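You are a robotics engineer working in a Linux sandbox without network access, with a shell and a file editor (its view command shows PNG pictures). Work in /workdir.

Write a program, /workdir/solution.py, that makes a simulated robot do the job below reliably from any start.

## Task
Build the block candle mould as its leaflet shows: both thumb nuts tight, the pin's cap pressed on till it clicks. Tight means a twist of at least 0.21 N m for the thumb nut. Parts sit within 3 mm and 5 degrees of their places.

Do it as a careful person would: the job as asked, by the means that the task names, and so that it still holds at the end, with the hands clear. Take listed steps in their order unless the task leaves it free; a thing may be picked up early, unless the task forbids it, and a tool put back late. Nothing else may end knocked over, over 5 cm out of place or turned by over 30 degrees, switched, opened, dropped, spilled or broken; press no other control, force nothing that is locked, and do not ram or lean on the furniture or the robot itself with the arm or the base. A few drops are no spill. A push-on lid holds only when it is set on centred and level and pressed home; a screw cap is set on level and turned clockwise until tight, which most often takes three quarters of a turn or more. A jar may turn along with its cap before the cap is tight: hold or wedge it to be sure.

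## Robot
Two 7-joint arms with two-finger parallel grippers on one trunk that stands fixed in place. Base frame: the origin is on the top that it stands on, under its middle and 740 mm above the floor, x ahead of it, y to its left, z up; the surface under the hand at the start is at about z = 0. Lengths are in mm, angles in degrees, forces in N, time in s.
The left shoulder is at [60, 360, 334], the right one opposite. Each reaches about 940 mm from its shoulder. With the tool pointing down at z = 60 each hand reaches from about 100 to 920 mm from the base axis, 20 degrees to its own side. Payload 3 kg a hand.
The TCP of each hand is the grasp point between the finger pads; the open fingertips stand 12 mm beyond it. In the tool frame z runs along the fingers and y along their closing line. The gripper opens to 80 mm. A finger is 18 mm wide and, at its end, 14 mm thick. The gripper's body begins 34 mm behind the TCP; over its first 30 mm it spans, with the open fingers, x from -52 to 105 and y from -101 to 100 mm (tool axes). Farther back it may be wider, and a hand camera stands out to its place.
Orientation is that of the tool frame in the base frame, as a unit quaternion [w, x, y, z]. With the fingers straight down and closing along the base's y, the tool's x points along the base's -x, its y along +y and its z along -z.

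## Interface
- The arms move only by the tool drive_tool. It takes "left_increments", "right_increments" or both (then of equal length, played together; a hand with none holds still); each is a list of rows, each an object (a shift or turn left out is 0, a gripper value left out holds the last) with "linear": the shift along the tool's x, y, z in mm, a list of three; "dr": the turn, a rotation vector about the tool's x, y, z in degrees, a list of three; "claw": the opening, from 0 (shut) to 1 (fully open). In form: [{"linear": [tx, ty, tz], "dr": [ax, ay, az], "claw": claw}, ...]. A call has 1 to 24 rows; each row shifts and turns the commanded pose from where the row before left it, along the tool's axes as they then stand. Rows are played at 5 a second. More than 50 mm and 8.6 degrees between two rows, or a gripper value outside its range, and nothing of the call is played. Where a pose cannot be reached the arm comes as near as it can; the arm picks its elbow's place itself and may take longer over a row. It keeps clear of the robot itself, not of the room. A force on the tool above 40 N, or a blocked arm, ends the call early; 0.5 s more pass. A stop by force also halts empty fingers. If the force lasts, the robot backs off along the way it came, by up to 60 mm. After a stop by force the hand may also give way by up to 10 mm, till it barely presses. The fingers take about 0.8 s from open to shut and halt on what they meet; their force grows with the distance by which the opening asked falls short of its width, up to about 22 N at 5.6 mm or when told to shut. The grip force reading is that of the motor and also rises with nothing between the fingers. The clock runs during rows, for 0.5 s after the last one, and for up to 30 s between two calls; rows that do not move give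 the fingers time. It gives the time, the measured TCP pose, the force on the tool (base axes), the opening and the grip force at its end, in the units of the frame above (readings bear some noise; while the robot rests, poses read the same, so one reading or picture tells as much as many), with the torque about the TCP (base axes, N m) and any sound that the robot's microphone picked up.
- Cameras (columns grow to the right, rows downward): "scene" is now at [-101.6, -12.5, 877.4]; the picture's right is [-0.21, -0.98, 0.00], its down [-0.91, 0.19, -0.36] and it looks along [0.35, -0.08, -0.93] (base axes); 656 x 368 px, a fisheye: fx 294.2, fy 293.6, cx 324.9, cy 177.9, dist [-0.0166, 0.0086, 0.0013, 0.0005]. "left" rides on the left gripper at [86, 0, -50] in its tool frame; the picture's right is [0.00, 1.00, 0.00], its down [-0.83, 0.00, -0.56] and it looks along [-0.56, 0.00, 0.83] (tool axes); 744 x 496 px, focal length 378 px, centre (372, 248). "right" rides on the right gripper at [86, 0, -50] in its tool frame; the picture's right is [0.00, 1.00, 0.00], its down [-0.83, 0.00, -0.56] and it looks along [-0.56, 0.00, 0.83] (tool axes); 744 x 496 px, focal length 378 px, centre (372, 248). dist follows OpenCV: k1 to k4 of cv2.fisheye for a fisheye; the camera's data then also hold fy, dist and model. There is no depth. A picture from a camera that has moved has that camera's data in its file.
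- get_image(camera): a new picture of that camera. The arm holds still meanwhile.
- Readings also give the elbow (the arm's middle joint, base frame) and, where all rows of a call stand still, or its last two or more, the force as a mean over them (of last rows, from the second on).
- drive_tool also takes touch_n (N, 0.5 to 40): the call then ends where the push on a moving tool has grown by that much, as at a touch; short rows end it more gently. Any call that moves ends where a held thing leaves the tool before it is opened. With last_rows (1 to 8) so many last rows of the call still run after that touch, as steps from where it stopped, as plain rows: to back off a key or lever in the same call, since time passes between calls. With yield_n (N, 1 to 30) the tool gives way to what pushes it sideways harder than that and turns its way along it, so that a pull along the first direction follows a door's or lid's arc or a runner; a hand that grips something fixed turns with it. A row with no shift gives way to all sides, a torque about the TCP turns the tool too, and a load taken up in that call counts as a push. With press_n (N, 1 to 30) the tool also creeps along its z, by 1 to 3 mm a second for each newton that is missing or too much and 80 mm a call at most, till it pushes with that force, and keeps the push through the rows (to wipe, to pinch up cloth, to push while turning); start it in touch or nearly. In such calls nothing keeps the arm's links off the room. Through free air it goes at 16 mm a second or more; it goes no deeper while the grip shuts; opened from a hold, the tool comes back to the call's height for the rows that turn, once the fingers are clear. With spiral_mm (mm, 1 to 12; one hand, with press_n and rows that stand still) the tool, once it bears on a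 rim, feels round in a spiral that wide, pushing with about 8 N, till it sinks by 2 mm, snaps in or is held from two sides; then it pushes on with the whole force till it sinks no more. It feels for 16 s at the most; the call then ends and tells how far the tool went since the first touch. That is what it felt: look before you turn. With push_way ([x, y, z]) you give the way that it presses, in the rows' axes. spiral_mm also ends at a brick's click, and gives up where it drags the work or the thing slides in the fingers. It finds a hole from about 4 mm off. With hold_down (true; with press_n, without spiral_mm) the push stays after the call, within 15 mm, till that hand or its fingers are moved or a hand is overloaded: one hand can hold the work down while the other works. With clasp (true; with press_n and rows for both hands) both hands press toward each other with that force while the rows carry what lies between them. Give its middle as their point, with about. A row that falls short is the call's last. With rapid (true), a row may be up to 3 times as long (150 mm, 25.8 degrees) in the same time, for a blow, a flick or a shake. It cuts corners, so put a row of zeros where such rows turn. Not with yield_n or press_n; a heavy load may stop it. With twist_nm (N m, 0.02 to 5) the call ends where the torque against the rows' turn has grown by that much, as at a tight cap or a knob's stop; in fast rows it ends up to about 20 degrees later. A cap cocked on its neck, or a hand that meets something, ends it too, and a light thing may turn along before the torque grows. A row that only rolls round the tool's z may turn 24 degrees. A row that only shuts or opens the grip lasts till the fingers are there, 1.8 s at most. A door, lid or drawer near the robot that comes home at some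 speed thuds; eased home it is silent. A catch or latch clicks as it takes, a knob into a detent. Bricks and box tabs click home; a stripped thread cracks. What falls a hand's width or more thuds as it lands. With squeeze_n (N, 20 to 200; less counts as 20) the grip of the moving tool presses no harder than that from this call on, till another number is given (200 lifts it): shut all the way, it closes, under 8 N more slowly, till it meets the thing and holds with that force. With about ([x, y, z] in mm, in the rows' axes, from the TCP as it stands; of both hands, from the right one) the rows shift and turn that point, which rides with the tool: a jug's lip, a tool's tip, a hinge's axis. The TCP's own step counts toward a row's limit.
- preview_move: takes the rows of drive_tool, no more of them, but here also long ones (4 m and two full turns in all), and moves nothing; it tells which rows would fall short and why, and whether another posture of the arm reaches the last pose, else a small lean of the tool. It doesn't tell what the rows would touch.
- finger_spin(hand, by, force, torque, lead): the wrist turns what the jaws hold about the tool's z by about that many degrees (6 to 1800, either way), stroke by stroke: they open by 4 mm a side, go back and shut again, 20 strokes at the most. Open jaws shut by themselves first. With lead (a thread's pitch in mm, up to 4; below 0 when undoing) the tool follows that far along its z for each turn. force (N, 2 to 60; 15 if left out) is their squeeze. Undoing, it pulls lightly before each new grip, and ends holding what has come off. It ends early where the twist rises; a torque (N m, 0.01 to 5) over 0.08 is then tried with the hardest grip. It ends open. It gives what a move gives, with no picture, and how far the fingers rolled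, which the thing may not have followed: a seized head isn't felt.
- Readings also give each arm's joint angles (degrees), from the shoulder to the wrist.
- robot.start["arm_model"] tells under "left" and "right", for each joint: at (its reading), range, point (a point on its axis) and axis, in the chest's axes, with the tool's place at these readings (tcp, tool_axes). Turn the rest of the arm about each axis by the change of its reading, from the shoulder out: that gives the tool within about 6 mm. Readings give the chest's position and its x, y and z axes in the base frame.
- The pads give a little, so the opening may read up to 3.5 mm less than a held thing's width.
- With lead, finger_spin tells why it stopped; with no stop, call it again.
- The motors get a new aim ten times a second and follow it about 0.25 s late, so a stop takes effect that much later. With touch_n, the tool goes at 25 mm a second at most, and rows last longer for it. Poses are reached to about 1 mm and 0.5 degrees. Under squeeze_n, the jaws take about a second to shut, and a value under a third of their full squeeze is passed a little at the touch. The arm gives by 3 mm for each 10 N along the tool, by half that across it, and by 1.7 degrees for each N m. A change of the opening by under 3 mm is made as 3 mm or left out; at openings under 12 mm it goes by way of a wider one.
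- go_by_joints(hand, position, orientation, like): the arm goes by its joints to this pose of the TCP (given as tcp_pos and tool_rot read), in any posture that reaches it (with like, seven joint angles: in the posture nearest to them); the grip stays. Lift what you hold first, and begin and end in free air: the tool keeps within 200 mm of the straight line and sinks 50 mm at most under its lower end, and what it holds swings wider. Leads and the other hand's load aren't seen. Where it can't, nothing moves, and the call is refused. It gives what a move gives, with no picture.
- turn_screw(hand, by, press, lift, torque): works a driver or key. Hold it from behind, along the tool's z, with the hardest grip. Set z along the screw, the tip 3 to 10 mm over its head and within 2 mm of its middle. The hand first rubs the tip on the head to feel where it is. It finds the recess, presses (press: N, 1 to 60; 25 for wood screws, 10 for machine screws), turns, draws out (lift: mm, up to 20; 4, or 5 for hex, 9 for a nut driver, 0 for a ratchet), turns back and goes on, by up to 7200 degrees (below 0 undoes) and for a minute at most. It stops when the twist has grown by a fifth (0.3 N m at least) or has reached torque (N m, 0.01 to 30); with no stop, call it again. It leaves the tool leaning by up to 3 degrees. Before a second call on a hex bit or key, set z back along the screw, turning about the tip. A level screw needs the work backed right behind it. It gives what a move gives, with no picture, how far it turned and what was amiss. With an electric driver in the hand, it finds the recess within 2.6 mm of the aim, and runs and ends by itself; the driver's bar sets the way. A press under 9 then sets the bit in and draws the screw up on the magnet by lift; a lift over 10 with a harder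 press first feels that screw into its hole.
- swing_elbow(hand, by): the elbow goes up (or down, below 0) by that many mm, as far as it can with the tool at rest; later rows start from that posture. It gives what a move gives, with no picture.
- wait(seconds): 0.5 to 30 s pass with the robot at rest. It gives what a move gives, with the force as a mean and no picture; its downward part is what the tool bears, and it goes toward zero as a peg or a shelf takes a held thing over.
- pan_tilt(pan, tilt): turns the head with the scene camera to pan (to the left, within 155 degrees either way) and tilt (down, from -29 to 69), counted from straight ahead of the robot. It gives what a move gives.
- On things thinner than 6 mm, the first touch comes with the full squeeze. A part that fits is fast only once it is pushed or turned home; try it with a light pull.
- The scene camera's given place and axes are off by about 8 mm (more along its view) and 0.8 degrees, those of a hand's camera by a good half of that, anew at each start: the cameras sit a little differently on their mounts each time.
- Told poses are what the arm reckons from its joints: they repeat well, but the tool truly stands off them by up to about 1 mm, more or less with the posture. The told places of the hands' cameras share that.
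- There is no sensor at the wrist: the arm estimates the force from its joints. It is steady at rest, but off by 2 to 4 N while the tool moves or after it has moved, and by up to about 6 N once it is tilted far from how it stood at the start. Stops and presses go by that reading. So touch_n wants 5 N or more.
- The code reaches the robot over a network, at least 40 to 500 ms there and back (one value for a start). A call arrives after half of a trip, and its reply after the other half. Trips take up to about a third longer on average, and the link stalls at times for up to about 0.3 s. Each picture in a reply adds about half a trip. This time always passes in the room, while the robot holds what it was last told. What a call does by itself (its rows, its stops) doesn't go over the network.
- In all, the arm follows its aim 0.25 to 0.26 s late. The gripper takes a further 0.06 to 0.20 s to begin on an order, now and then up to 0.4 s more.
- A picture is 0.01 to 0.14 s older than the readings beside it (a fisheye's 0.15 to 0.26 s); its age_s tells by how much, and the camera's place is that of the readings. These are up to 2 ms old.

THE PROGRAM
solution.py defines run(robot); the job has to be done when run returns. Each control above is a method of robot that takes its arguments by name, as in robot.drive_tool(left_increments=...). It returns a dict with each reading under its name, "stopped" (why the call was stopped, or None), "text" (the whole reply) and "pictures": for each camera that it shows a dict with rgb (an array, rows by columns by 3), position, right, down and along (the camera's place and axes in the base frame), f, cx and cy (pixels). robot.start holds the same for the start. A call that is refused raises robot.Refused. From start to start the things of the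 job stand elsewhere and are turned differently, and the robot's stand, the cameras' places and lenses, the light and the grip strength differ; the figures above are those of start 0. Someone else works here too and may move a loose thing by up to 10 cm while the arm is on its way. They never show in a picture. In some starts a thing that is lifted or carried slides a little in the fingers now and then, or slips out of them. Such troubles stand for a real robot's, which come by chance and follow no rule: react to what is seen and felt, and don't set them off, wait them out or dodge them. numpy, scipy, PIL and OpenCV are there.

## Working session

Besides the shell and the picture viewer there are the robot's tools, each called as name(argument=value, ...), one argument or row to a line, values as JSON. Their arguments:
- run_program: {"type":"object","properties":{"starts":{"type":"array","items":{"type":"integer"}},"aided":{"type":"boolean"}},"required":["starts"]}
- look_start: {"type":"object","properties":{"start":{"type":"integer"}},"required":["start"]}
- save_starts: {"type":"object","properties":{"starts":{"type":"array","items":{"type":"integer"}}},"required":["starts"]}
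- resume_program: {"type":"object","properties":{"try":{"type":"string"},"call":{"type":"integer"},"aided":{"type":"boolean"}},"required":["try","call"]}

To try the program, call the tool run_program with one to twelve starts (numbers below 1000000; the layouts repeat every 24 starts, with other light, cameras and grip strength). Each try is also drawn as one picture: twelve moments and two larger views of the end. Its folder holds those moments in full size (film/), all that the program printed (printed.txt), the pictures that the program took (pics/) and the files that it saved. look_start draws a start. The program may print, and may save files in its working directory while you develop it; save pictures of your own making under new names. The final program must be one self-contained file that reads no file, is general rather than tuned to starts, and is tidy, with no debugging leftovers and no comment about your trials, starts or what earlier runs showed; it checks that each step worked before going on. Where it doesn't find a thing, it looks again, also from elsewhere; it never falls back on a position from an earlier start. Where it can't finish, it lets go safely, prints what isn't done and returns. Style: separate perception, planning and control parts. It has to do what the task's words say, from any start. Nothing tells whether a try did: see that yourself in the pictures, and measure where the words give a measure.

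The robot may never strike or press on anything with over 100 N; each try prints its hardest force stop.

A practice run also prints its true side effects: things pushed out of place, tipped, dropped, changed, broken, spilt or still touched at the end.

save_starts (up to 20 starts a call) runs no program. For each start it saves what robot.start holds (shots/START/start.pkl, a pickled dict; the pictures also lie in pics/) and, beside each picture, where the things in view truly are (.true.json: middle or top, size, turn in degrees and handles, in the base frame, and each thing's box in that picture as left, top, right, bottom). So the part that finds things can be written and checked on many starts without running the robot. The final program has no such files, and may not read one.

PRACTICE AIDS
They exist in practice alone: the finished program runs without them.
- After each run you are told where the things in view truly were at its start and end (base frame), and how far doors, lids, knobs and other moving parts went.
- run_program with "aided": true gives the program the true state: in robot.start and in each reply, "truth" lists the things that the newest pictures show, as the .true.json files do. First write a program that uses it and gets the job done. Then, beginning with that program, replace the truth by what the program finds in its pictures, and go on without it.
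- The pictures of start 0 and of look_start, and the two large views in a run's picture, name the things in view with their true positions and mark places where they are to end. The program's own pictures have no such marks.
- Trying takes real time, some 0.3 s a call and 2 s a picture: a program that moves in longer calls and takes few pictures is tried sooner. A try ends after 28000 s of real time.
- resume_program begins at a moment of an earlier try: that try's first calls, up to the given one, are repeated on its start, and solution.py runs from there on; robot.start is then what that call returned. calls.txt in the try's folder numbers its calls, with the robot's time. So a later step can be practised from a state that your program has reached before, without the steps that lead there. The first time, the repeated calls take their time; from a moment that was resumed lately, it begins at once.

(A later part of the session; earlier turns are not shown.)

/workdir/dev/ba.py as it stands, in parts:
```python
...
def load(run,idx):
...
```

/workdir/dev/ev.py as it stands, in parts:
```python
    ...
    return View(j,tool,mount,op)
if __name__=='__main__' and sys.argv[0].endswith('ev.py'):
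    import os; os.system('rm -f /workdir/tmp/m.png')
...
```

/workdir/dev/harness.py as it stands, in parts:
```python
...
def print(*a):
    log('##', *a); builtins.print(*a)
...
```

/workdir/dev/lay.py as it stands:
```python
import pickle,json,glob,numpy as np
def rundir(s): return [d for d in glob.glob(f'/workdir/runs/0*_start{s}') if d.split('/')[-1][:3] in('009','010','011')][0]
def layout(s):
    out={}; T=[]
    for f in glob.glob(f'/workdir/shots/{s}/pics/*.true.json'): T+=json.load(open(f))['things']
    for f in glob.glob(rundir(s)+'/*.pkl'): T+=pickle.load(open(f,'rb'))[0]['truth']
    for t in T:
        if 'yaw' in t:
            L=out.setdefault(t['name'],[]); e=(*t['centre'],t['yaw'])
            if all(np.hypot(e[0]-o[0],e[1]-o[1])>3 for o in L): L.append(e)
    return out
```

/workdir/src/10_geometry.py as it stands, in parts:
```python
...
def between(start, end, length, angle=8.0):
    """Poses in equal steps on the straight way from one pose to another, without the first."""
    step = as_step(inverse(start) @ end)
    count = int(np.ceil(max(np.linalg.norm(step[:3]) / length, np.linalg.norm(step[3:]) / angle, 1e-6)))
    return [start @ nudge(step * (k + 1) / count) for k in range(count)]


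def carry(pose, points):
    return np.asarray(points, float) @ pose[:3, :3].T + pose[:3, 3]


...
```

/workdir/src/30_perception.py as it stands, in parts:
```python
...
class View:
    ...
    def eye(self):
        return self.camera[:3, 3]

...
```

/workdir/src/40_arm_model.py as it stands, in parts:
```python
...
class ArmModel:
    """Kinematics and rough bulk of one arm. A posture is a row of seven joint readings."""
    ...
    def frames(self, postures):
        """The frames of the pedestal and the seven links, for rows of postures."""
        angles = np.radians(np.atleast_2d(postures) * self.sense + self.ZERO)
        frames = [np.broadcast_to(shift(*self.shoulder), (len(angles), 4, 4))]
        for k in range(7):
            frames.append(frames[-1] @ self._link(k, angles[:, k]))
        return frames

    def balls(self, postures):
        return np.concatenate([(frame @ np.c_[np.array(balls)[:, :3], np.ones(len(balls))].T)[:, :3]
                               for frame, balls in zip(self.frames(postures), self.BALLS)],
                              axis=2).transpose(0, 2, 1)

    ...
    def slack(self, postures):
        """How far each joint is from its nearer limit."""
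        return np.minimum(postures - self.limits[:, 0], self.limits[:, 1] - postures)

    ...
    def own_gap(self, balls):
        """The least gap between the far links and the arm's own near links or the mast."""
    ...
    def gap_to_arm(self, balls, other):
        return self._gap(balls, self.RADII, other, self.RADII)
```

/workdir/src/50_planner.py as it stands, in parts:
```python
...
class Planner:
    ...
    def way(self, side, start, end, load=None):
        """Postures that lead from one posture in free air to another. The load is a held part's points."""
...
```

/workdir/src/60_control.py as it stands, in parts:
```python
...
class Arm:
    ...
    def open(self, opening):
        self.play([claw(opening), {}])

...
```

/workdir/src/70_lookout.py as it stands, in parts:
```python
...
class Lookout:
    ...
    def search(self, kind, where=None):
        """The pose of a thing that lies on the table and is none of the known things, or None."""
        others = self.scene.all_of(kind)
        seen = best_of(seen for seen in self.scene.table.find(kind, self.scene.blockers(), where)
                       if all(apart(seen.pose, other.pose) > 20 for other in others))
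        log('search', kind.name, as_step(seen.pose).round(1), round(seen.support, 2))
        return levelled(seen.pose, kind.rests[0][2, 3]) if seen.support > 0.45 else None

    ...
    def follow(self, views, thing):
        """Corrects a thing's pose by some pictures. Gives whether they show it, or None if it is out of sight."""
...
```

run_program(
  starts=[0,3,7],
  aided=true,
)

```text
start 0: the program ran to its end; ended at 535 s after 643 calls; force stops 0; side effects: none; picture: runs/035_start0/film.png
truly, at the start (base frame, mm): mould base middle [145.0, -137.0, 69.0], turned -6.0 degrees; mould pad middle [361.0, -83.0, 7.0], turned 97.0 degrees; corner post middle [461.0, 119.0, 55.0], turned -88.0 degrees; corner post middle [462.0, 69.0, 55.0], turned -88.0 degrees; corner post middle [411.0, 117.0, 55.0], turned -88.0 degrees; corner post middle [412.0, 67.0, 55.0], turned -88.0 degrees; fluted mould wall middle [362.0, 90.0, 48.0], turned -88.0 degrees; fluted mould wall middle [324.0, 89.0, 48.0], turned -88.0 degrees; smooth mould wall middle [286.0, 87.0, 48.0], turned -88.0 degrees; smooth mould wall middle [248.0, 86.0, 48.0], turned -88.0 degrees; top frame middle [395.0, -331.0, 17.0], turned -77.0 degrees; centring bar middle [310.0, -351.0, 16.0], turned -77.0 degrees; thumb nut middle [325.0, -185.0, 7.0], turned 170.0 degrees; light switch rocker middle [785.0, -300.0, 453.0], turned to 7.0 degrees (shut -7.0, open 7.0); white interlocking candle middle [405.0, 198.0, 17.0], turned -85.0 degrees; brown interlocking candle middle [405.0, 290.0, 17.0], turned -96.0 degrees
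truly, at the end (base frame, mm): mould base middle [145.0, -137.0, 69.0], turned -6.0 degrees; mould pad middle [361.0, -83.0, 7.0], turned 97.0 degrees; wick pin middle [439.0, 16.0, 64.0], turned 92.0 degrees; corner post middle [461.0, 119.0, 55.0], turned -88.0 degrees; corner post middle [462.0, 69.0, 55.0], turned -88.0 degrees; corner post middle [411.0, 117.0, 55.0], turned -88.0 degrees; corner post middle [412.0, 67.0, 55.0], turned -88.0 degrees; fluted mould wall middle [362.0, 90.0, 48.0], turned -88.0 degrees; fluted mould wall middle [324.0, 89.0, 48.0], turned -88.0 degrees; smooth mould wall middle [286.0, 87.0, 48.0], turned -88.0 degrees; smooth mould wall middle [248.0, 86.0, 48.0], turned -88.0 degrees; top frame middle [395.0, -331.0, 17.0], turned -77.0 degrees; centring bar middle [310.0, -351.0, 16.0], turned -77.0 degrees; thumb nut middle [325.0, -185.0, 7.0], turned 170.0 degrees; thumb nut middle [226.0, -461.0, 7.0], turned -147.0 degrees; pin cap middle [430.0, -67.0, 8.0], turned 29.0 degrees
truly, parts that move: light switch rocker turns from -7 (shut) to 7 (open) degrees: 7 at the start, 7 to 7 on the way, 7 at the end
434
FINISHED

start 3: the program ran to its end; ended at 652 s after 667 calls; force stops 0; side effects: none; picture: runs/035_start3/film.png
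truly, at the start (base frame, mm): mould base middle [359.0, -105.0, 69.0], turned 82.0 degrees; mould pad middle [137.0, -207.0, 7.0], turned 54.0 degrees; corner post middle [346.0, 166.0, 55.0], turned -96.0 degrees; corner post middle [340.0, 116.0, 55.0], turned -96.0 degrees; corner post middle [296.0, 171.0, 55.0], turned -96.0 degrees; corner post middle [291.0, 121.0, 55.0], turned -96.0 degrees; fluted mould wall middle [244.0, 152.0, 48.0], turned -96.0 degrees; fluted mould wall middle [206.0, 156.0, 48.0], turned -96.0 degrees; smooth mould wall middle [168.0, 159.0, 48.0], turned -96.0 degrees; smooth mould wall middle [130.0, 163.0, 48.0], turned -96.0 degrees; top frame middle [415.0, -348.0, 17.0], turned -95.0 degrees; centring bar middle [327.0, -341.0, 16.0], turned -95.0 degrees; thumb nut middle [263.0, -265.0, 7.0], turned -134.0 degrees; thumb nut middle [221.0, -59.0, 7.0], turned 48.0 degrees; pin cap middle [467.0, -96.0, 8.0], turned -57.0 degrees; light switch rocker middle [785.0, -250.0, 453.0], turned to 7.0 degrees (shut -7.0, open 7.0)
truly, at the end (base frame, mm): mould base middle [359.0, -105.0, 69.0], turned 82.0 degrees; mould pad middle [137.0, -207.0, 7.0], turned 54.0 degrees; corner post middle [346.0, 166.0, 55.0], turned -96.0 degrees; corner post middle [340.0, 116.0, 55.0], turned -96.0 degrees; corner post middle [296.0, 171.0, 55.0], turned -96.0 degrees; corner post middle [291.0, 121.0, 55.0], turned -96.0 degrees; fluted mould wall middle [244.0, 152.0, 48.0], turned -96.0 degrees; fluted mould wall middle [206.0, 156.0, 48.0], turned -96.0 degrees; smooth mould wall middle [168.0, 159.0, 48.0], turned -96.0 degrees; smooth mould wall middle [130.0, 163.0, 48.0], turned -96.0 degrees; top frame middle [415.0, -348.0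, 17.0], turned -95.0 degrees; thumb nut middle [221.0, -59.0, 7.0], turned 48.0 degrees
truly, parts that move: light switch rocker turns from -7 (shut) to 7 (open) degrees: 7 at the start, 7 to 7 on the way, 7 at the end
442
FINISHED

start 7: the program ran to its end; ended at 805 s after 680 calls; force stops 0; side effects: none; picture: runs/035_start7/film.png
truly, at the start (base frame, mm): mould base middle [260.0, -130.0, 69.0], turned 27.0 degrees; mould pad middle [181.0, -280.0, 7.0], turned -99.0 degrees; corner post middle [319.0, 122.0, 55.0], turned -99.0 degrees; corner post middle [311.0, 72.0, 55.0], turned -99.0 degrees; corner post middle [270.0, 130.0, 55.0], turned -99.0 degrees; corner post middle [262.0, 80.0, 55.0], turned -99.0 degrees; fluted mould wall middle [216.0, 113.0, 48.0], turned -99.0 degrees; fluted mould wall middle [179.0, 120.0, 48.0], turned -99.0 degrees; smooth mould wall middle [142.0, 126.0, 48.0], turned -99.0 degrees; smooth mould wall middle [104.0, 132.0, 48.0], turned -99.0 degrees; top frame middle [372.0, -338.0, 17.0], turned -91.0 degrees; centring bar middle [284.0, -337.0, 16.0], turned -91.0 degrees; thumb nut middle [236.0, -363.0, 7.0], turned -170.0 degrees; light switch rocker middle [735.0, -250.0, 453.0], turned to 7.0 degrees (shut -7.0, open 7.0); mould leaflet middle [584.0, -124.0, 133.0], turned -87.0 degrees; frame rest middle [346.0, -337.0, 6.0], turned -91.0 degrees
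truly, at the end (base frame, mm): mould base middle [260.0, -130.0, 69.0], turned 27.0 degrees; mould pad middle [181.0, -280.0, 7.0], turned -99.0 degrees; corner post middle [319.0, 122.0, 55.0], turned -99.0 degrees; corner post middle [311.0, 72.0, 55.0], turned -99.0 degrees; corner post middle [270.0, 130.0, 55.0], turned -99.0 degrees; corner post middle [262.0, 80.0, 55.0], turned -99.0 degrees; fluted mould wall middle [216.0, 113.0, 48.0], turned -99.0 degrees; fluted mould wall middle [179.0, 120.0, 48.0], turned -99.0 degrees; smooth mould wall middle [142.0, 126.0, 48.0], turned -99.0 degrees; smooth mould wall middle [104.0, 132.0, 48.0], turned -99.0 degrees; top frame middle [372.0, -338.0, 17.0], turned -91.0 degrees; centring bar middle [284.0, -337.0, 16.0], turned -91.0 degrees; thumb nut middle [236.0, -363.0, 7.0], turned -170.0 degrees; thumb nut middle [215.0, -415.0, 7.0], turned 63.0 degrees; parts block middle [209.0, 88.0, 9.0], turned -99.0 degrees; blue interlocking candle middle [190.0, 258.0, 17.0], turned -4.0 degrees
truly, parts that move: light switch rocker turns from -7 (shut) to 7 (open) degrees: 7 at the start, 7 to 7 on the way, 7 at the end
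448
FINISHED
```

```bash
cd /workdir; cat > dev/t_self.py <<'E'
exec(open('/workdir/dev/env.py').read())
import re,collections
S=[];C=collections.Counter()
for f in glob.glob('/workdir/runs/035*/self.pkl'):
    D=pickle.load(open(f,'rb')); st=D['start']
    M={h:ArmModel(st['arm_model'][h],np.array(st['chest position'])) for h in('left','right')}
    for d in D['data']:
        if 'refused' in d: C['gate '+d['text'][-50:]]+=1; continue
        model=M[d['side']]; way=[d['tool'],*d['poses']]
        m=re.search(r'\(row (\d): ([^;]*); short by ([\d.]+) mm and ([\d.]+)',d['text'])
        C[d['side']+' '+(m[2] if m else 'ok')]+=1
        poses=[];rowof=[];left=[]
        for k in range(2):
            b=between(way[k],way[k+1],3); poses+=b; rowof+=[k+1]*len(b); left+=[np.linalg.norm(p[:3,3]-way[k+1][:3,3]) for p in b]
        chain=model.follow(d['q'][None],poses)[:,0]; rowof,left=np.array(rowof),np.array(left)
        n=len(poses) if not m else int(((rowof<int(m[1]))|((rowof==int(m[1]))&(left>=float(m[3])))).sum())
        ok=np.cumprod(np.nan_to_num(model.slack(chain).min(axis=1))>8).astype(bool)
        S.append(dict(side=d['side'],chain=chain[:min(n+3,ok.sum())],n=n,hit=m[2] if m and n<ok.sum() else None,other=d['other'],short=float(m[3]) if m else 0,row=int(m[1]) if m else 0,L=left[rowof==int(m[1])][0] if m else 0))
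pickle.dump((S,st),open('/workdir/tmp/self.pkl','wb'))
print(C)
G=collections.defaultdict(list)
for s in S:
    if s['hit'] and 'meet' in s['hit']:
        m=M[s['side']]; o=M['left' if s['side']=='right' else 'right']; b=m.balls(s['chain'][max(s['n']-1,0)])[0]
        best=(1e9,)
        for name,c,r,lk in(('own',b,m.RADII,m.LINK_OF),('other',o.balls(s['other'])[0],m.RADII,m.LINK_OF),('mast',m.MAST[:,:3],m.MAST[:,3],np.arange(len(m.MAST))//3)):
            g=np.linalg.norm(b[:,None]-c,axis=2)-m.RADII[:,None]-r
            if name=='own': g[~(((m.LINK_OF[:,None]>=6)&(lk<=2))|((m.LINK_OF[:,None]==5)&(lk<=1)))]=1e9
            g[m.LINK_OF<3]=1e9
            i,j=np.unravel_index(g.argmin(),g.shape)
            if g[i,j]<best[0]: best=(g[i,j],name,int(m.LINK_OF[i]),int(lk[j]))
        G[(s['hit'][-9:],*best[1:])].append(best[0])
for k,v in sorted(G.items()): print(k,len(v),np.percentile(v,[0,10,50,90,100]).round())
print(sorted(round(s['L']-s['short']) for s in S if s['row']==2)[::8])
E
OMP_NUM_THREADS=1 python3 dev/t_self.py
```

```text
Counter({"right the arm would meet the robot's body": 596, 'left the arm would meet the other arm': 257, "left the arm would meet the robot's body": 235, 'right ok': 131, 'left ok': 39, 'right the arm would meet the other arm': 19, 'right joint 4 at its end (1 is at the shoulder)': 12, 'gate there is no free way for the left arm': 10, 'gate there is no free way for the right arm': 9, 'gate  was refused: it found no way there; nothing moved': 5, 'right joint 4, 7 at its end (1 is at the shoulder)': 4, 'right joint 2, 4 at its end (1 is at the shoulder)': 3, 'right joint 1, 4 at its end (1 is at the shoulder)': 2, 'left joint 4 at its end (1 is at the shoulder)': 1, 'right joint 1, 2 at its end (1 is at the shoulder)': 1})
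("ot's body", 'mast', 3, 3) 1 [-9. -9. -9. -9. -9.]
("ot's body", 'mast', 3, 4) 1 [18. 18. 18. 18. 18.]
("ot's body", 'mast', 4, 4) 13 [-57. -35. -15.   8.  34.]
("ot's body", 'mast', 4, 5) 1 [32. 32. 32. 32. 32.]
("ot's body", 'mast', 5, 2) 12 [-45. -40. -26. -12. -11.]
("ot's body", 'mast', 5, 3) 34 [-55. -32.   1.  10.  12.]
("ot's body", 'mast', 5, 4) 35 [-47. -33.  -8.  16.  38.]
("ot's body", 'mast', 5, 5) 6 [-21. -20.  -9.   8.  20.]
("ot's body", 'mast', 6, 2) 4 [-0.  3. 14. 21. 23.]
("ot's body", 'mast', 6, 3) 31 [-13.  -6.   1.   8.  51.]
("ot's body", 'mast', 6, 4) 37 [-23. -17.  -6.  15.  28.]
("ot's body", 'mast', 6, 5) 6 [-17. -17. -14.  54.  56.]
("ot's body", 'mast', 7, 0) 180 [-29. -19.  -5.  16.  53.]
("ot's body", 'mast', 7, 1) 8 [14. 16. 27. 31. 32.]
("ot's body", 'mast', 7, 2) 146 [-6.  7. 16. 25. 59.]
("ot's body", 'mast', 7, 3) 97 [-5. -0.  5. 12. 51.]
("ot's body", 'mast', 7, 4) 1 [1. 1. 1. 1. 1.]
("ot's body", 'other', 5, 2) 1 [31. 31. 31. 31. 31.]
("ot's body", 'other', 6, 1) 1 [27. 27. 27. 27. 27.]
("ot's body", 'other', 6, 2) 5 [23. 24. 27. 41. 44.]
("ot's body", 'other', 6, 3) 1 [23. 23. 23. 23. 23.]
("ot's body", 'other', 7, 0) 26 [28. 30. 36. 44. 45.]
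("ot's body", 'other', 7, 1) 9 [24. 24. 32. 39. 43.]
("ot's body", 'other', 7, 2) 3 [ 9. 15. 38. 41. 42.]
("ot's body", 'own', 5, 1) 5 [ 8.  9. 24. 28. 29.]
("ot's body", 'own', 7, 0) 5 [12. 12. 25. 36. 40.]
("ot's body", 'own', 7, 1) 33 [-38. -27.  -7.  27.  30.]
("ot's body", 'own', 7, 2) 7 [-9. -8.  3. 14. 14.]
('other arm', 'mast', 4, 4) 2 [ 4.  7. 21. 34. 38.]
('other arm', 'mast', 4, 5) 8 [-9.  6. 23. 41. 63.]
('other arm', 'mast', 5, 3) 1 [8. 8. 8. 8. 8.]
('other arm', 'mast', 5, 4) 4 [-29. -19.   6.   8.   8.]
('other arm', 'mast', 5, 5) 2 [-22. -19.  -6.   7.  10.]
('other arm', 'other', 6, 1) 17 [ 9. 11. 17. 31. 33.]
('other arm', 'other', 6, 2) 47 [ 6. 13. 22. 31. 59.]
('other arm', 'other', 6, 3) 5 [ 2.  5. 11. 20. 22.]
('other arm', 'other', 7, 0) 1 [38. 38. 38. 38. 38.]
('other arm', 'other', 7, 1) 17 [ 5.  6. 13. 20. 23.]
('other arm', 'other', 7, 2) 167 [-3. 10. 23. 31. 65.]
[-5, -3, -1, 3, 6, 7, 10, 11, 15, 16, 17, 19, 20, 23, 25, 26, 27, 29, 31, 33, 34, 35, 36, 37, 39, 40, 42, 43, 44, 45, 46, 47, 48, 50, 53, 54, 54, 55, 56, 57, 58, 59, 60, 61, 62, 63, 63, 64, 65, 66, 67, 68, 69, 70, 71, 72, 73, 74, 74, 75, 76, 77, 78, 79, 80, 81, 82, 82, 83, 84, 86, 86, 87, 89, 90, 91, 92, 92, 93, 94, 95, 96, 97, 98, 100, 100, 100, 101, 102, 103, 105, 106, 107, 109, 109, 110, 111, 112, 113, 113, 115, 117, 119, 121, 122, 124, 124, 126, 127, 128, 131, 133, 135, 137, 138, 140, 141, 142, 144]
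```

```bash
cd /workdir; cat > dev/t_selffit.py <<'E'
exec(open('/workdir/dev/env.py').read())
S,st=pickle.load(open('/workdir/tmp/self.pkl','rb'))
M={h:ArmModel(st['arm_model'][h],np.array(st['chest position'])) for h in('left','right')}
B=[list(b) for b in ArmModel.BALLS]
B[0]+=[(-150,0,-300,55),(0,0,-200,60),(50,0,-320,50)]
B[7]+=[(97,0,-85,18),(0,0,-170,45),(0,0,-100,40)]
B[6]+=[(88,0,-50,44),(88,50,0,40)]
MAST=[(-30,0,30,58),(15,0,95,34),(-30,0,95,34),(0,40,20,40),(0,-40,20,40),*((-45-0.09*z,0,110+z,26) for z in range(0,700,50)),(-130,0,880,90)]
link=np.concatenate([[k]*len(b) for k,b in enumerate(B)]); P0=np.array([x for b in B for x in b]+MAST,float); nA=len(link)
rows=[]
for si,s in enumerate(S):
    ch=s['chain']; hit=s['hit'] and 'meet' in s['hit']; n=min(s['n'],len(ch))
    if n<2: continue
    m=M[s['side']]; o=M['left' if s['side']=='right' else 'right']
    of=np.array([f[0] for f in o.frames(s['other'])])
    idx=[n-1] if hit else []
    free=np.arange(max(n-3 if hit else n,1))
    b=m.balls(ch[free]); g=np.minimum(m.own_gap(b),m.gap_to_arm(b,o.balls(s['other'])))
    pick=[i for i in {free[-1],free[g.argmin()],free[max(len(free)-8,0)]} if g[i]<70]
    for i,c in [(i,1) for i in idx]+[(i,0) for i in pick]:
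        rows.append((np.array([f[0] for f in m.frames(ch[i])]),of,c,si,1 if c and 'other' in s['hit'] else 0))
F=np.array([r[0] for r in rows]); OF=np.array([r[1] for r in rows]); hit=np.array([r[2] for r in rows])>0; oth=np.array([r[4] for r in rows])>0
mov=np.where(link>=5)[0]; own=np.where(link<=2)[0]; ot=np.where(link<=3)[0]; ms=np.arange(nA,len(P0))
tgt=np.r_[own,ot,ms]; kind=np.r_[[0]*len(own),[1]*len(ot),[2]*len(ms)]
RM,TM=F[:,link[mov],:3,:3],F[:,link[mov],:3,3]
FT=np.concatenate([F[:,link[own]],OF[:,link[ot]],np.broadcast_to(np.eye(4),(len(F),len(ms),4,4))],axis=1); RT,TT=FT[...,:3,:3],FT[...,:3,3]
ban=np.zeros((len(mov),len(tgt))); ban[np.ix_(link[mov]==5,np.where((kind==0))[0][link[own]==2])]=1e3
def gaps(P):
    a=np.einsum('nmij,mj->nmi',RM,P[mov,:3])+TM; b=np.einsum('nmij,mj->nmi',RT,P[tgt,:3])+TT
    d2=(a*a).sum(2)[:,:,None]+(b*b).sum(2)[:,None]-2*a@b.transpose(0,2,1); d=np.sqrt(np.maximum(d2,1))
    return a,b,d,d-P[mov,3][:,None]-P[tgt,3]+ban
P=P0.copy(); P[mov,3]+=7; P[tgt,3]+=7; P0=P.copy(); m1=0;m2=0
train=np.array([r[3]%4!=0 for r in rows]) if len(sys.argv)>1 else np.ones(len(rows),bool)
for it in range(500):
    a,b,d,g=gaps(P); gm=g.min(axis=(1,2)); T=max(1,8-it/40)
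    w=np.exp(-np.minimum((g-gm[:,None,None])/T,30)); w/=w.sum(axis=(1,2),keepdims=True)
    r=np.where(hit,gm,np.minimum(gm,0)); sc=max(4,25-it/10); dl=r/(1+(r/sc)**2)/sc*np.where(hit,1,0.5)*train
    w*=dl[:,None,None]; wd=w/d
    ga=wd.sum(2)[...,None]*a-wd@b; gb=wd.sum(1)[...,None]*b-wd.transpose(0,2,1)@a
    G=np.zeros_like(P)
    G[mov,:3]+=np.einsum('nmij,nmi->mj',RM,ga); G[mov,3]-=w.sum((0,2))
    np.add.at(G[:,:3],tgt,np.einsum('nmij,nmi->mj',RT,gb)); np.add.at(G[:,3],tgt,-w.sum((0,1)))
    G+=(P-P0)/30**2*8
    m1=0.9*m1+0.1*G; m2=0.99*m2+0.01*G*G; P-=(0.8 if it<350 else 0.2)*m1/(np.sqrt(m2/(1-0.99**(it+1)))+0.05)
a,b,d,g=gaps(P); gm=g.min(axis=(1,2)); i,j=np.unravel_index(g.reshape(len(g),-1).argmin(1),g.shape[1:])
import collections; R=collections.defaultdict(list)
for n in range(len(g)):
    if hit[n] and (len(sys.argv)==1 or not train[n]): R[(int(link[mov[i[n]]]),['own','other','mast'][kind[j[n]]],int(link[tgt[j[n]]]) if kind[j[n]]<2 else 0)].append(gm[n])
for k,v in sorted(R.items()): print(k,len(v),np.percentile(v,[0,10,25,50,75,90,100]).round())
print('free',np.percentile(gm[~hit],[1,5,10,25]).round())
pickle.dump((P,link),open('/workdir/tmp/balls.pkl','wb'))
if len(sys.argv)==1:
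    use=np.bincount(np.r_[mov[i[hit]],tgt[j[hit]]],minlength=len(P))
    for k in range(9):
        ii=np.where(link==k)[0] if k<8 else ms
        if k not in(3,4): print(k,' '.join(f'{tuple(int(x) for x in P[q].round())}x{use[q]}'.replace(' ','') for q in ii))
E
time OMP_NUM_THREADS=2 python3 dev/t_selffit.py
```

```text
Traceback (most recent call last):
  File "/workdir/dev/t_selffit.py", line 35, in <module>
    a,b,d,g=gaps(P); gm=g.min(axis=(1,2)); T=max(1,8-it/40)
            ~~~~^^^
  File "/workdir/dev/t_selffit.py", line 29, in gaps
    a=np.einsum('nmij,mj->nmi',RM,P[mov,:3])+TM; b=np.einsum('nmij,mj->nmi',RT,P[tgt,:3])+TT
      ~~~~~~~~~~~~~~~~~~~~~~~~~~~~~~~~~~~~~~^~~
ValueError: operands could not be broadcast together with shapes (3683,31,3) (31,3683,3) 

real	0m12.476s
user	0m11.485s
sys	0m1.086s
```

```bash
cd /workdir; sed -i 's/^RM,TM=.*/RM,TM=F[:,link[mov]][...,:3,:3],F[:,link[mov]][...,:3,3]/' dev/t_selffit.py; time OMP_NUM_THREADS=2 python3 dev/t_selffit.py
```

```text
(5, 'mast', 0) 21 [-6. -1. -1.  0.  1. 22. 44.]
(5, 'own', 1) 2 [10. 11. 13. 16. 20. 22. 23.]
(6, 'mast', 0) 59 [-9. -4. -2.  0.  2.  5. 29.]
(6, 'other', 1) 15 [-4. -2. -1.  0.  8. 15. 33.]
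(6, 'other', 2) 58 [-7. -2. -1.  0.  2.  3. 52.]
(6, 'other', 3) 9 [-9. -3. -1.  0.  2. 24. 38.]
(7, 'mast', 0) 509 [-17.  -3.  -1.   0.   2.   5.  59.]
(7, 'other', 0) 64 [-14.  -7.  -2.   0.   2.   5.   9.]
(7, 'other', 1) 26 [-7. -1. -1.  1. 12. 30. 36.]
(7, 'other', 2) 167 [-14.  -3.  -1.   0.   2.   5.  53.]
(7, 'own', 0) 7 [-1. -1. -1. -0.  2. 26. 60.]
(7, 'own', 1) 35 [-18. -10.  -1.   1.  10.  24.  38.]
(7, 'own', 2) 7 [-9. -9. -8. -3. -1.  2.  3.]
free [-6. -0.  2.  7.]
0 (7,11,-294,87)x2 (-76,-5,-287,85)x3 (5,4,-227,94)x64 (-150,0,-300,62)x0 (0,0,-200,67)x0 (61,-15,-330,59)x2
1 (1,-2,-161,63)x0 (-6,-25,-119,65)x7 (-11,-30,-25,60)x27 (-3,-153,6,1)x44
2 (-2,-21,82,63)x209 (-4,-41,47,68)x16 (1,-102,23,63)x6 (3,-160,-2,61)x1
5 (16,27,-243,33)x3 (-5,-2,-187,21)x4 (-4,77,-142,15)x4 (10,87,-59,8)x6 (-16,76,3,13)x6
6 (-16,4,12,31)x3 (31,20,11,41)x4 (85,30,2,54)x59 (88,-8,3,53)x35 (66,-16,-32,30)x4 (75,52,-2,52)x36
7 (-12,4,-142,43)x16 (-12,73,-112,33)x49 (93,3,-67,26)x84 (57,-3,-89,17)x2 (-31,-1,-49,32)x89 (0,-83,-51,30)x93 (2,-72,-98,39)x87 (2,-40,-54,28)x0 (1,-41,-89,30)x0 (0,-1,-55,29)x0 (0,0,-88,31)x0 (3,34,-39,21)x2 (0,41,-88,31)x0 (-1,80,-52,32)x160 (14,91,-83,18)x28 (-1,-49,7,19)x68 (1,49,12,17)x72 (107,-12,-68,11)x23 (18,5,-145,46)x16 (-21,2,-83,40)x26
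8 (-29,-10,26,53)x1 (1,-1,76,28)x68 (-24,-9,84,35)x7 (15,12,29,31)x24 (17,-10,35,29)x22 (-13,0,131,19)x34 (-27,2,177,23)x67 (-31,1,223,17)x87 (-36,2,278,12)x95 (-58,2,326,20)x94 (-58,0,370,12)x61 (-78,-9,381,12)x4 (-90,-17,480,18)x18 (-106,30,505,18)x4 (-96,2,565,19)x1 (-83,-4,618,34)x2 (-94,0,660,33)x0 (-99,0,710,33)x0 (-103,0,760,33)x0 (-130,0,880,97)x0
real	2m56.264s
user	2m17.759s
sys	0m38.601s
```

```bash
cd /workdir; cat > dev/t_selfres.py <<'E'
exec(open('/workdir/dev/env.py').read())
S,st=pickle.load(open('/workdir/tmp/self.pkl','rb')); P,link=pickle.load(open('/workdir/tmp/balls.pkl','rb'))
M={h:ArmModel(st['arm_model'][h],np.array(st['chest position'])) for h in('left','right')}
P[np.where(link==1)[0][-1]]=(0,-68,0,66)
def balls(m,q): F=[f[0] for f in m.frames(q)]; return np.array([carry(F[k],p[:3]) for k,p in zip(link,P)])
def show(side,q,other):
    m=M[side]; b=balls(m,q); o=balls(M['left' if side=='right' else 'right'],other); R=P[:len(link),3]; out={}
    g=np.linalg.norm(b[:,None]-b,axis=2)-R[:,None]-R
    for i,j in((7,0),(7,1),(7,2),(7,3),(7,5),(6,0),(6,1),(6,2),(5,0),(5,1),(5,2)): out[f'{i}{j}']=g[np.ix_(link==i,link==j)].min()
    out['o']=(np.linalg.norm(b[:,None]-o,axis=2)-R[:,None]-R)[link>=3].min()
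    out['m']=(np.linalg.norm(b[:,None]-P[len(link):,:3],axis=2)-R[:,None]-P[len(link):,3])[link>=5].min()
    out['me']=(np.linalg.norm(b[:,None]-P[len(link):,:3],axis=2)-R[:,None]-P[len(link):,3])[(link>=3)&(link<5)].min()
    return out
pk=np.array([0,-3,0,120,0,60,0.])
def line(side,q,other):
    o=show(side,q,other); return f"{side[0]} {q.round().astype(int)} {M[side].frames(q)[-1][0][:3,3].round().astype(int)} "+' '.join(f'{k}:{v:.0f}' for k,v in o.items() if v<45)
if __name__=='__main__':
  print(line('right',np.array([-38,79,84,161,-79,105,26.]),pk))
  n=0
  for s in S:
    if s['hit'] and 'meet' in s['hit'] and s['n']>1:
        q=s['chain'][s['n']-1]; o=show(s['side'],q,s['other'])
        if min(v for k,v in o.items() if k not in('75','me'))>12:
            n+=1
            if n%2: print(re.sub(' +',' ',line(s['side'],q,s['other'])) if (re:=__import__('re')) else '',s['hit'][-4:],s['row'])
  print(n)
E
OMP_NUM_THREADS=1 python3 dev/t_selfres.py
```

```text
r [-38  79  84 161 -79 105  26] [ 190 -168   82] 52:32
r [ 38 8 52 140 -9 52 -2] [ 62 64 151] m:17 body 2
r [136 -5 -47 139 -31 42 69] [ 97 139 244] o:14 body 1
l [ 6 -47 87 149 52 60 -171] [ 85 -24 157] m:15 body 2
l [-80 -35 144 98 14 65 -39] [ 302 -220 184]   arm 1
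l [-79 -32 144 99 14 66 -39] [ 284 -219 194] o:39  arm 2
r [132 -13 -37 135 -24 71 -39] [ 79 69 294] m:27 body 2
r [ 17 40 85 116 -29 104 -157] [ 68 59 265] o:16 m:42  arm 1
r [ 18 40 85 117 -29 102 -155] [ 56 62 260] o:18 m:36  arm 1
r [ 75 -77 -87 163 -84 110 -186] [ 313 -432 117] 51:30 body 1
r [ 96 -63 -95 161 -80 110 -174] [ 296 -403 99] 51:41 body 2
r [ 97 78 -115 161 40 118 86] [ 229 -380 243] 71:15 body 2
r [ -16 45 71 163 -76 52 -166] [ 116 -109 35] 52:29 m:19 body 2
r [ 44 -6 42 146 10 70 31] [ 68 -27 186] m:17 body 2
r [ 56 -2 31 141 -35 60 70] [161 55 206] m:44 body 2
l [ 45 -14 47 140 4 57 89] [ 50 -77 261] o:21 m:40 body 1
l [ 46 -7 44 145 6 46 83] [ 65 -70 199] m:37 body 1
l [ 25 -31 58 143 34 59 106] [ 90 -70 278] m:43 body 2
l [ 21 -27 65 150 31 49 107] [110 -40 212] m:40 body 2
l [ 30 -39 53 148 37 57 103] [ 94 -53 298] m:44 body 1
r [143 0 -55 141 8 60 4] [ 55 40 180] m:15 body 2
r [ 122 0 -37 147 0 26 -132] [ 99 112 178] o:39 body 2
r [ 37 -17 48 150 6 5 72] [130 161 311] o:20 body 2
r [ 84 1 2 149 22 42 -147] [ 60 39 139] m:27 body 2
r [ 2 -8 86 134 11 72 -180] [ 56 44 218] m:26 body 2
l [ 111 -4 -23 147 -12 40 -184] [ 86 -73 181] m:18 body 1
l [ 8 -7 82 148 28 9 -103] [ 104 -150 217]  body 1
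l [ 130 -4 -36 128 2 74 -173] [ 17 -78 277]  body 1
l [ 130 -5 -36 129 1 73 -170] [ 21 -77 274]  body 1
l [ 130 -6 -35 129 0 73 -168] [ 16 -81 286]  body 1
r [ 68 43 -137 160 12 110 -18] [ 114 -484 284] 71:20 body 2
59
```

```bash
cd /workdir; ls; wc -l src/*.py
```

```text
dev
log.txt
pics
runs
shots
solution.py
src
start0
tmp
  133 src/10_geometry.py
  310 src/20_kit.py
  356 src/30_perception.py
  130 src/40_arm_model.py
  328 src/50_planner.py
  255 src/60_control.py
  183 src/70_lookout.py
  249 src/80_job.py
 1944 total
```

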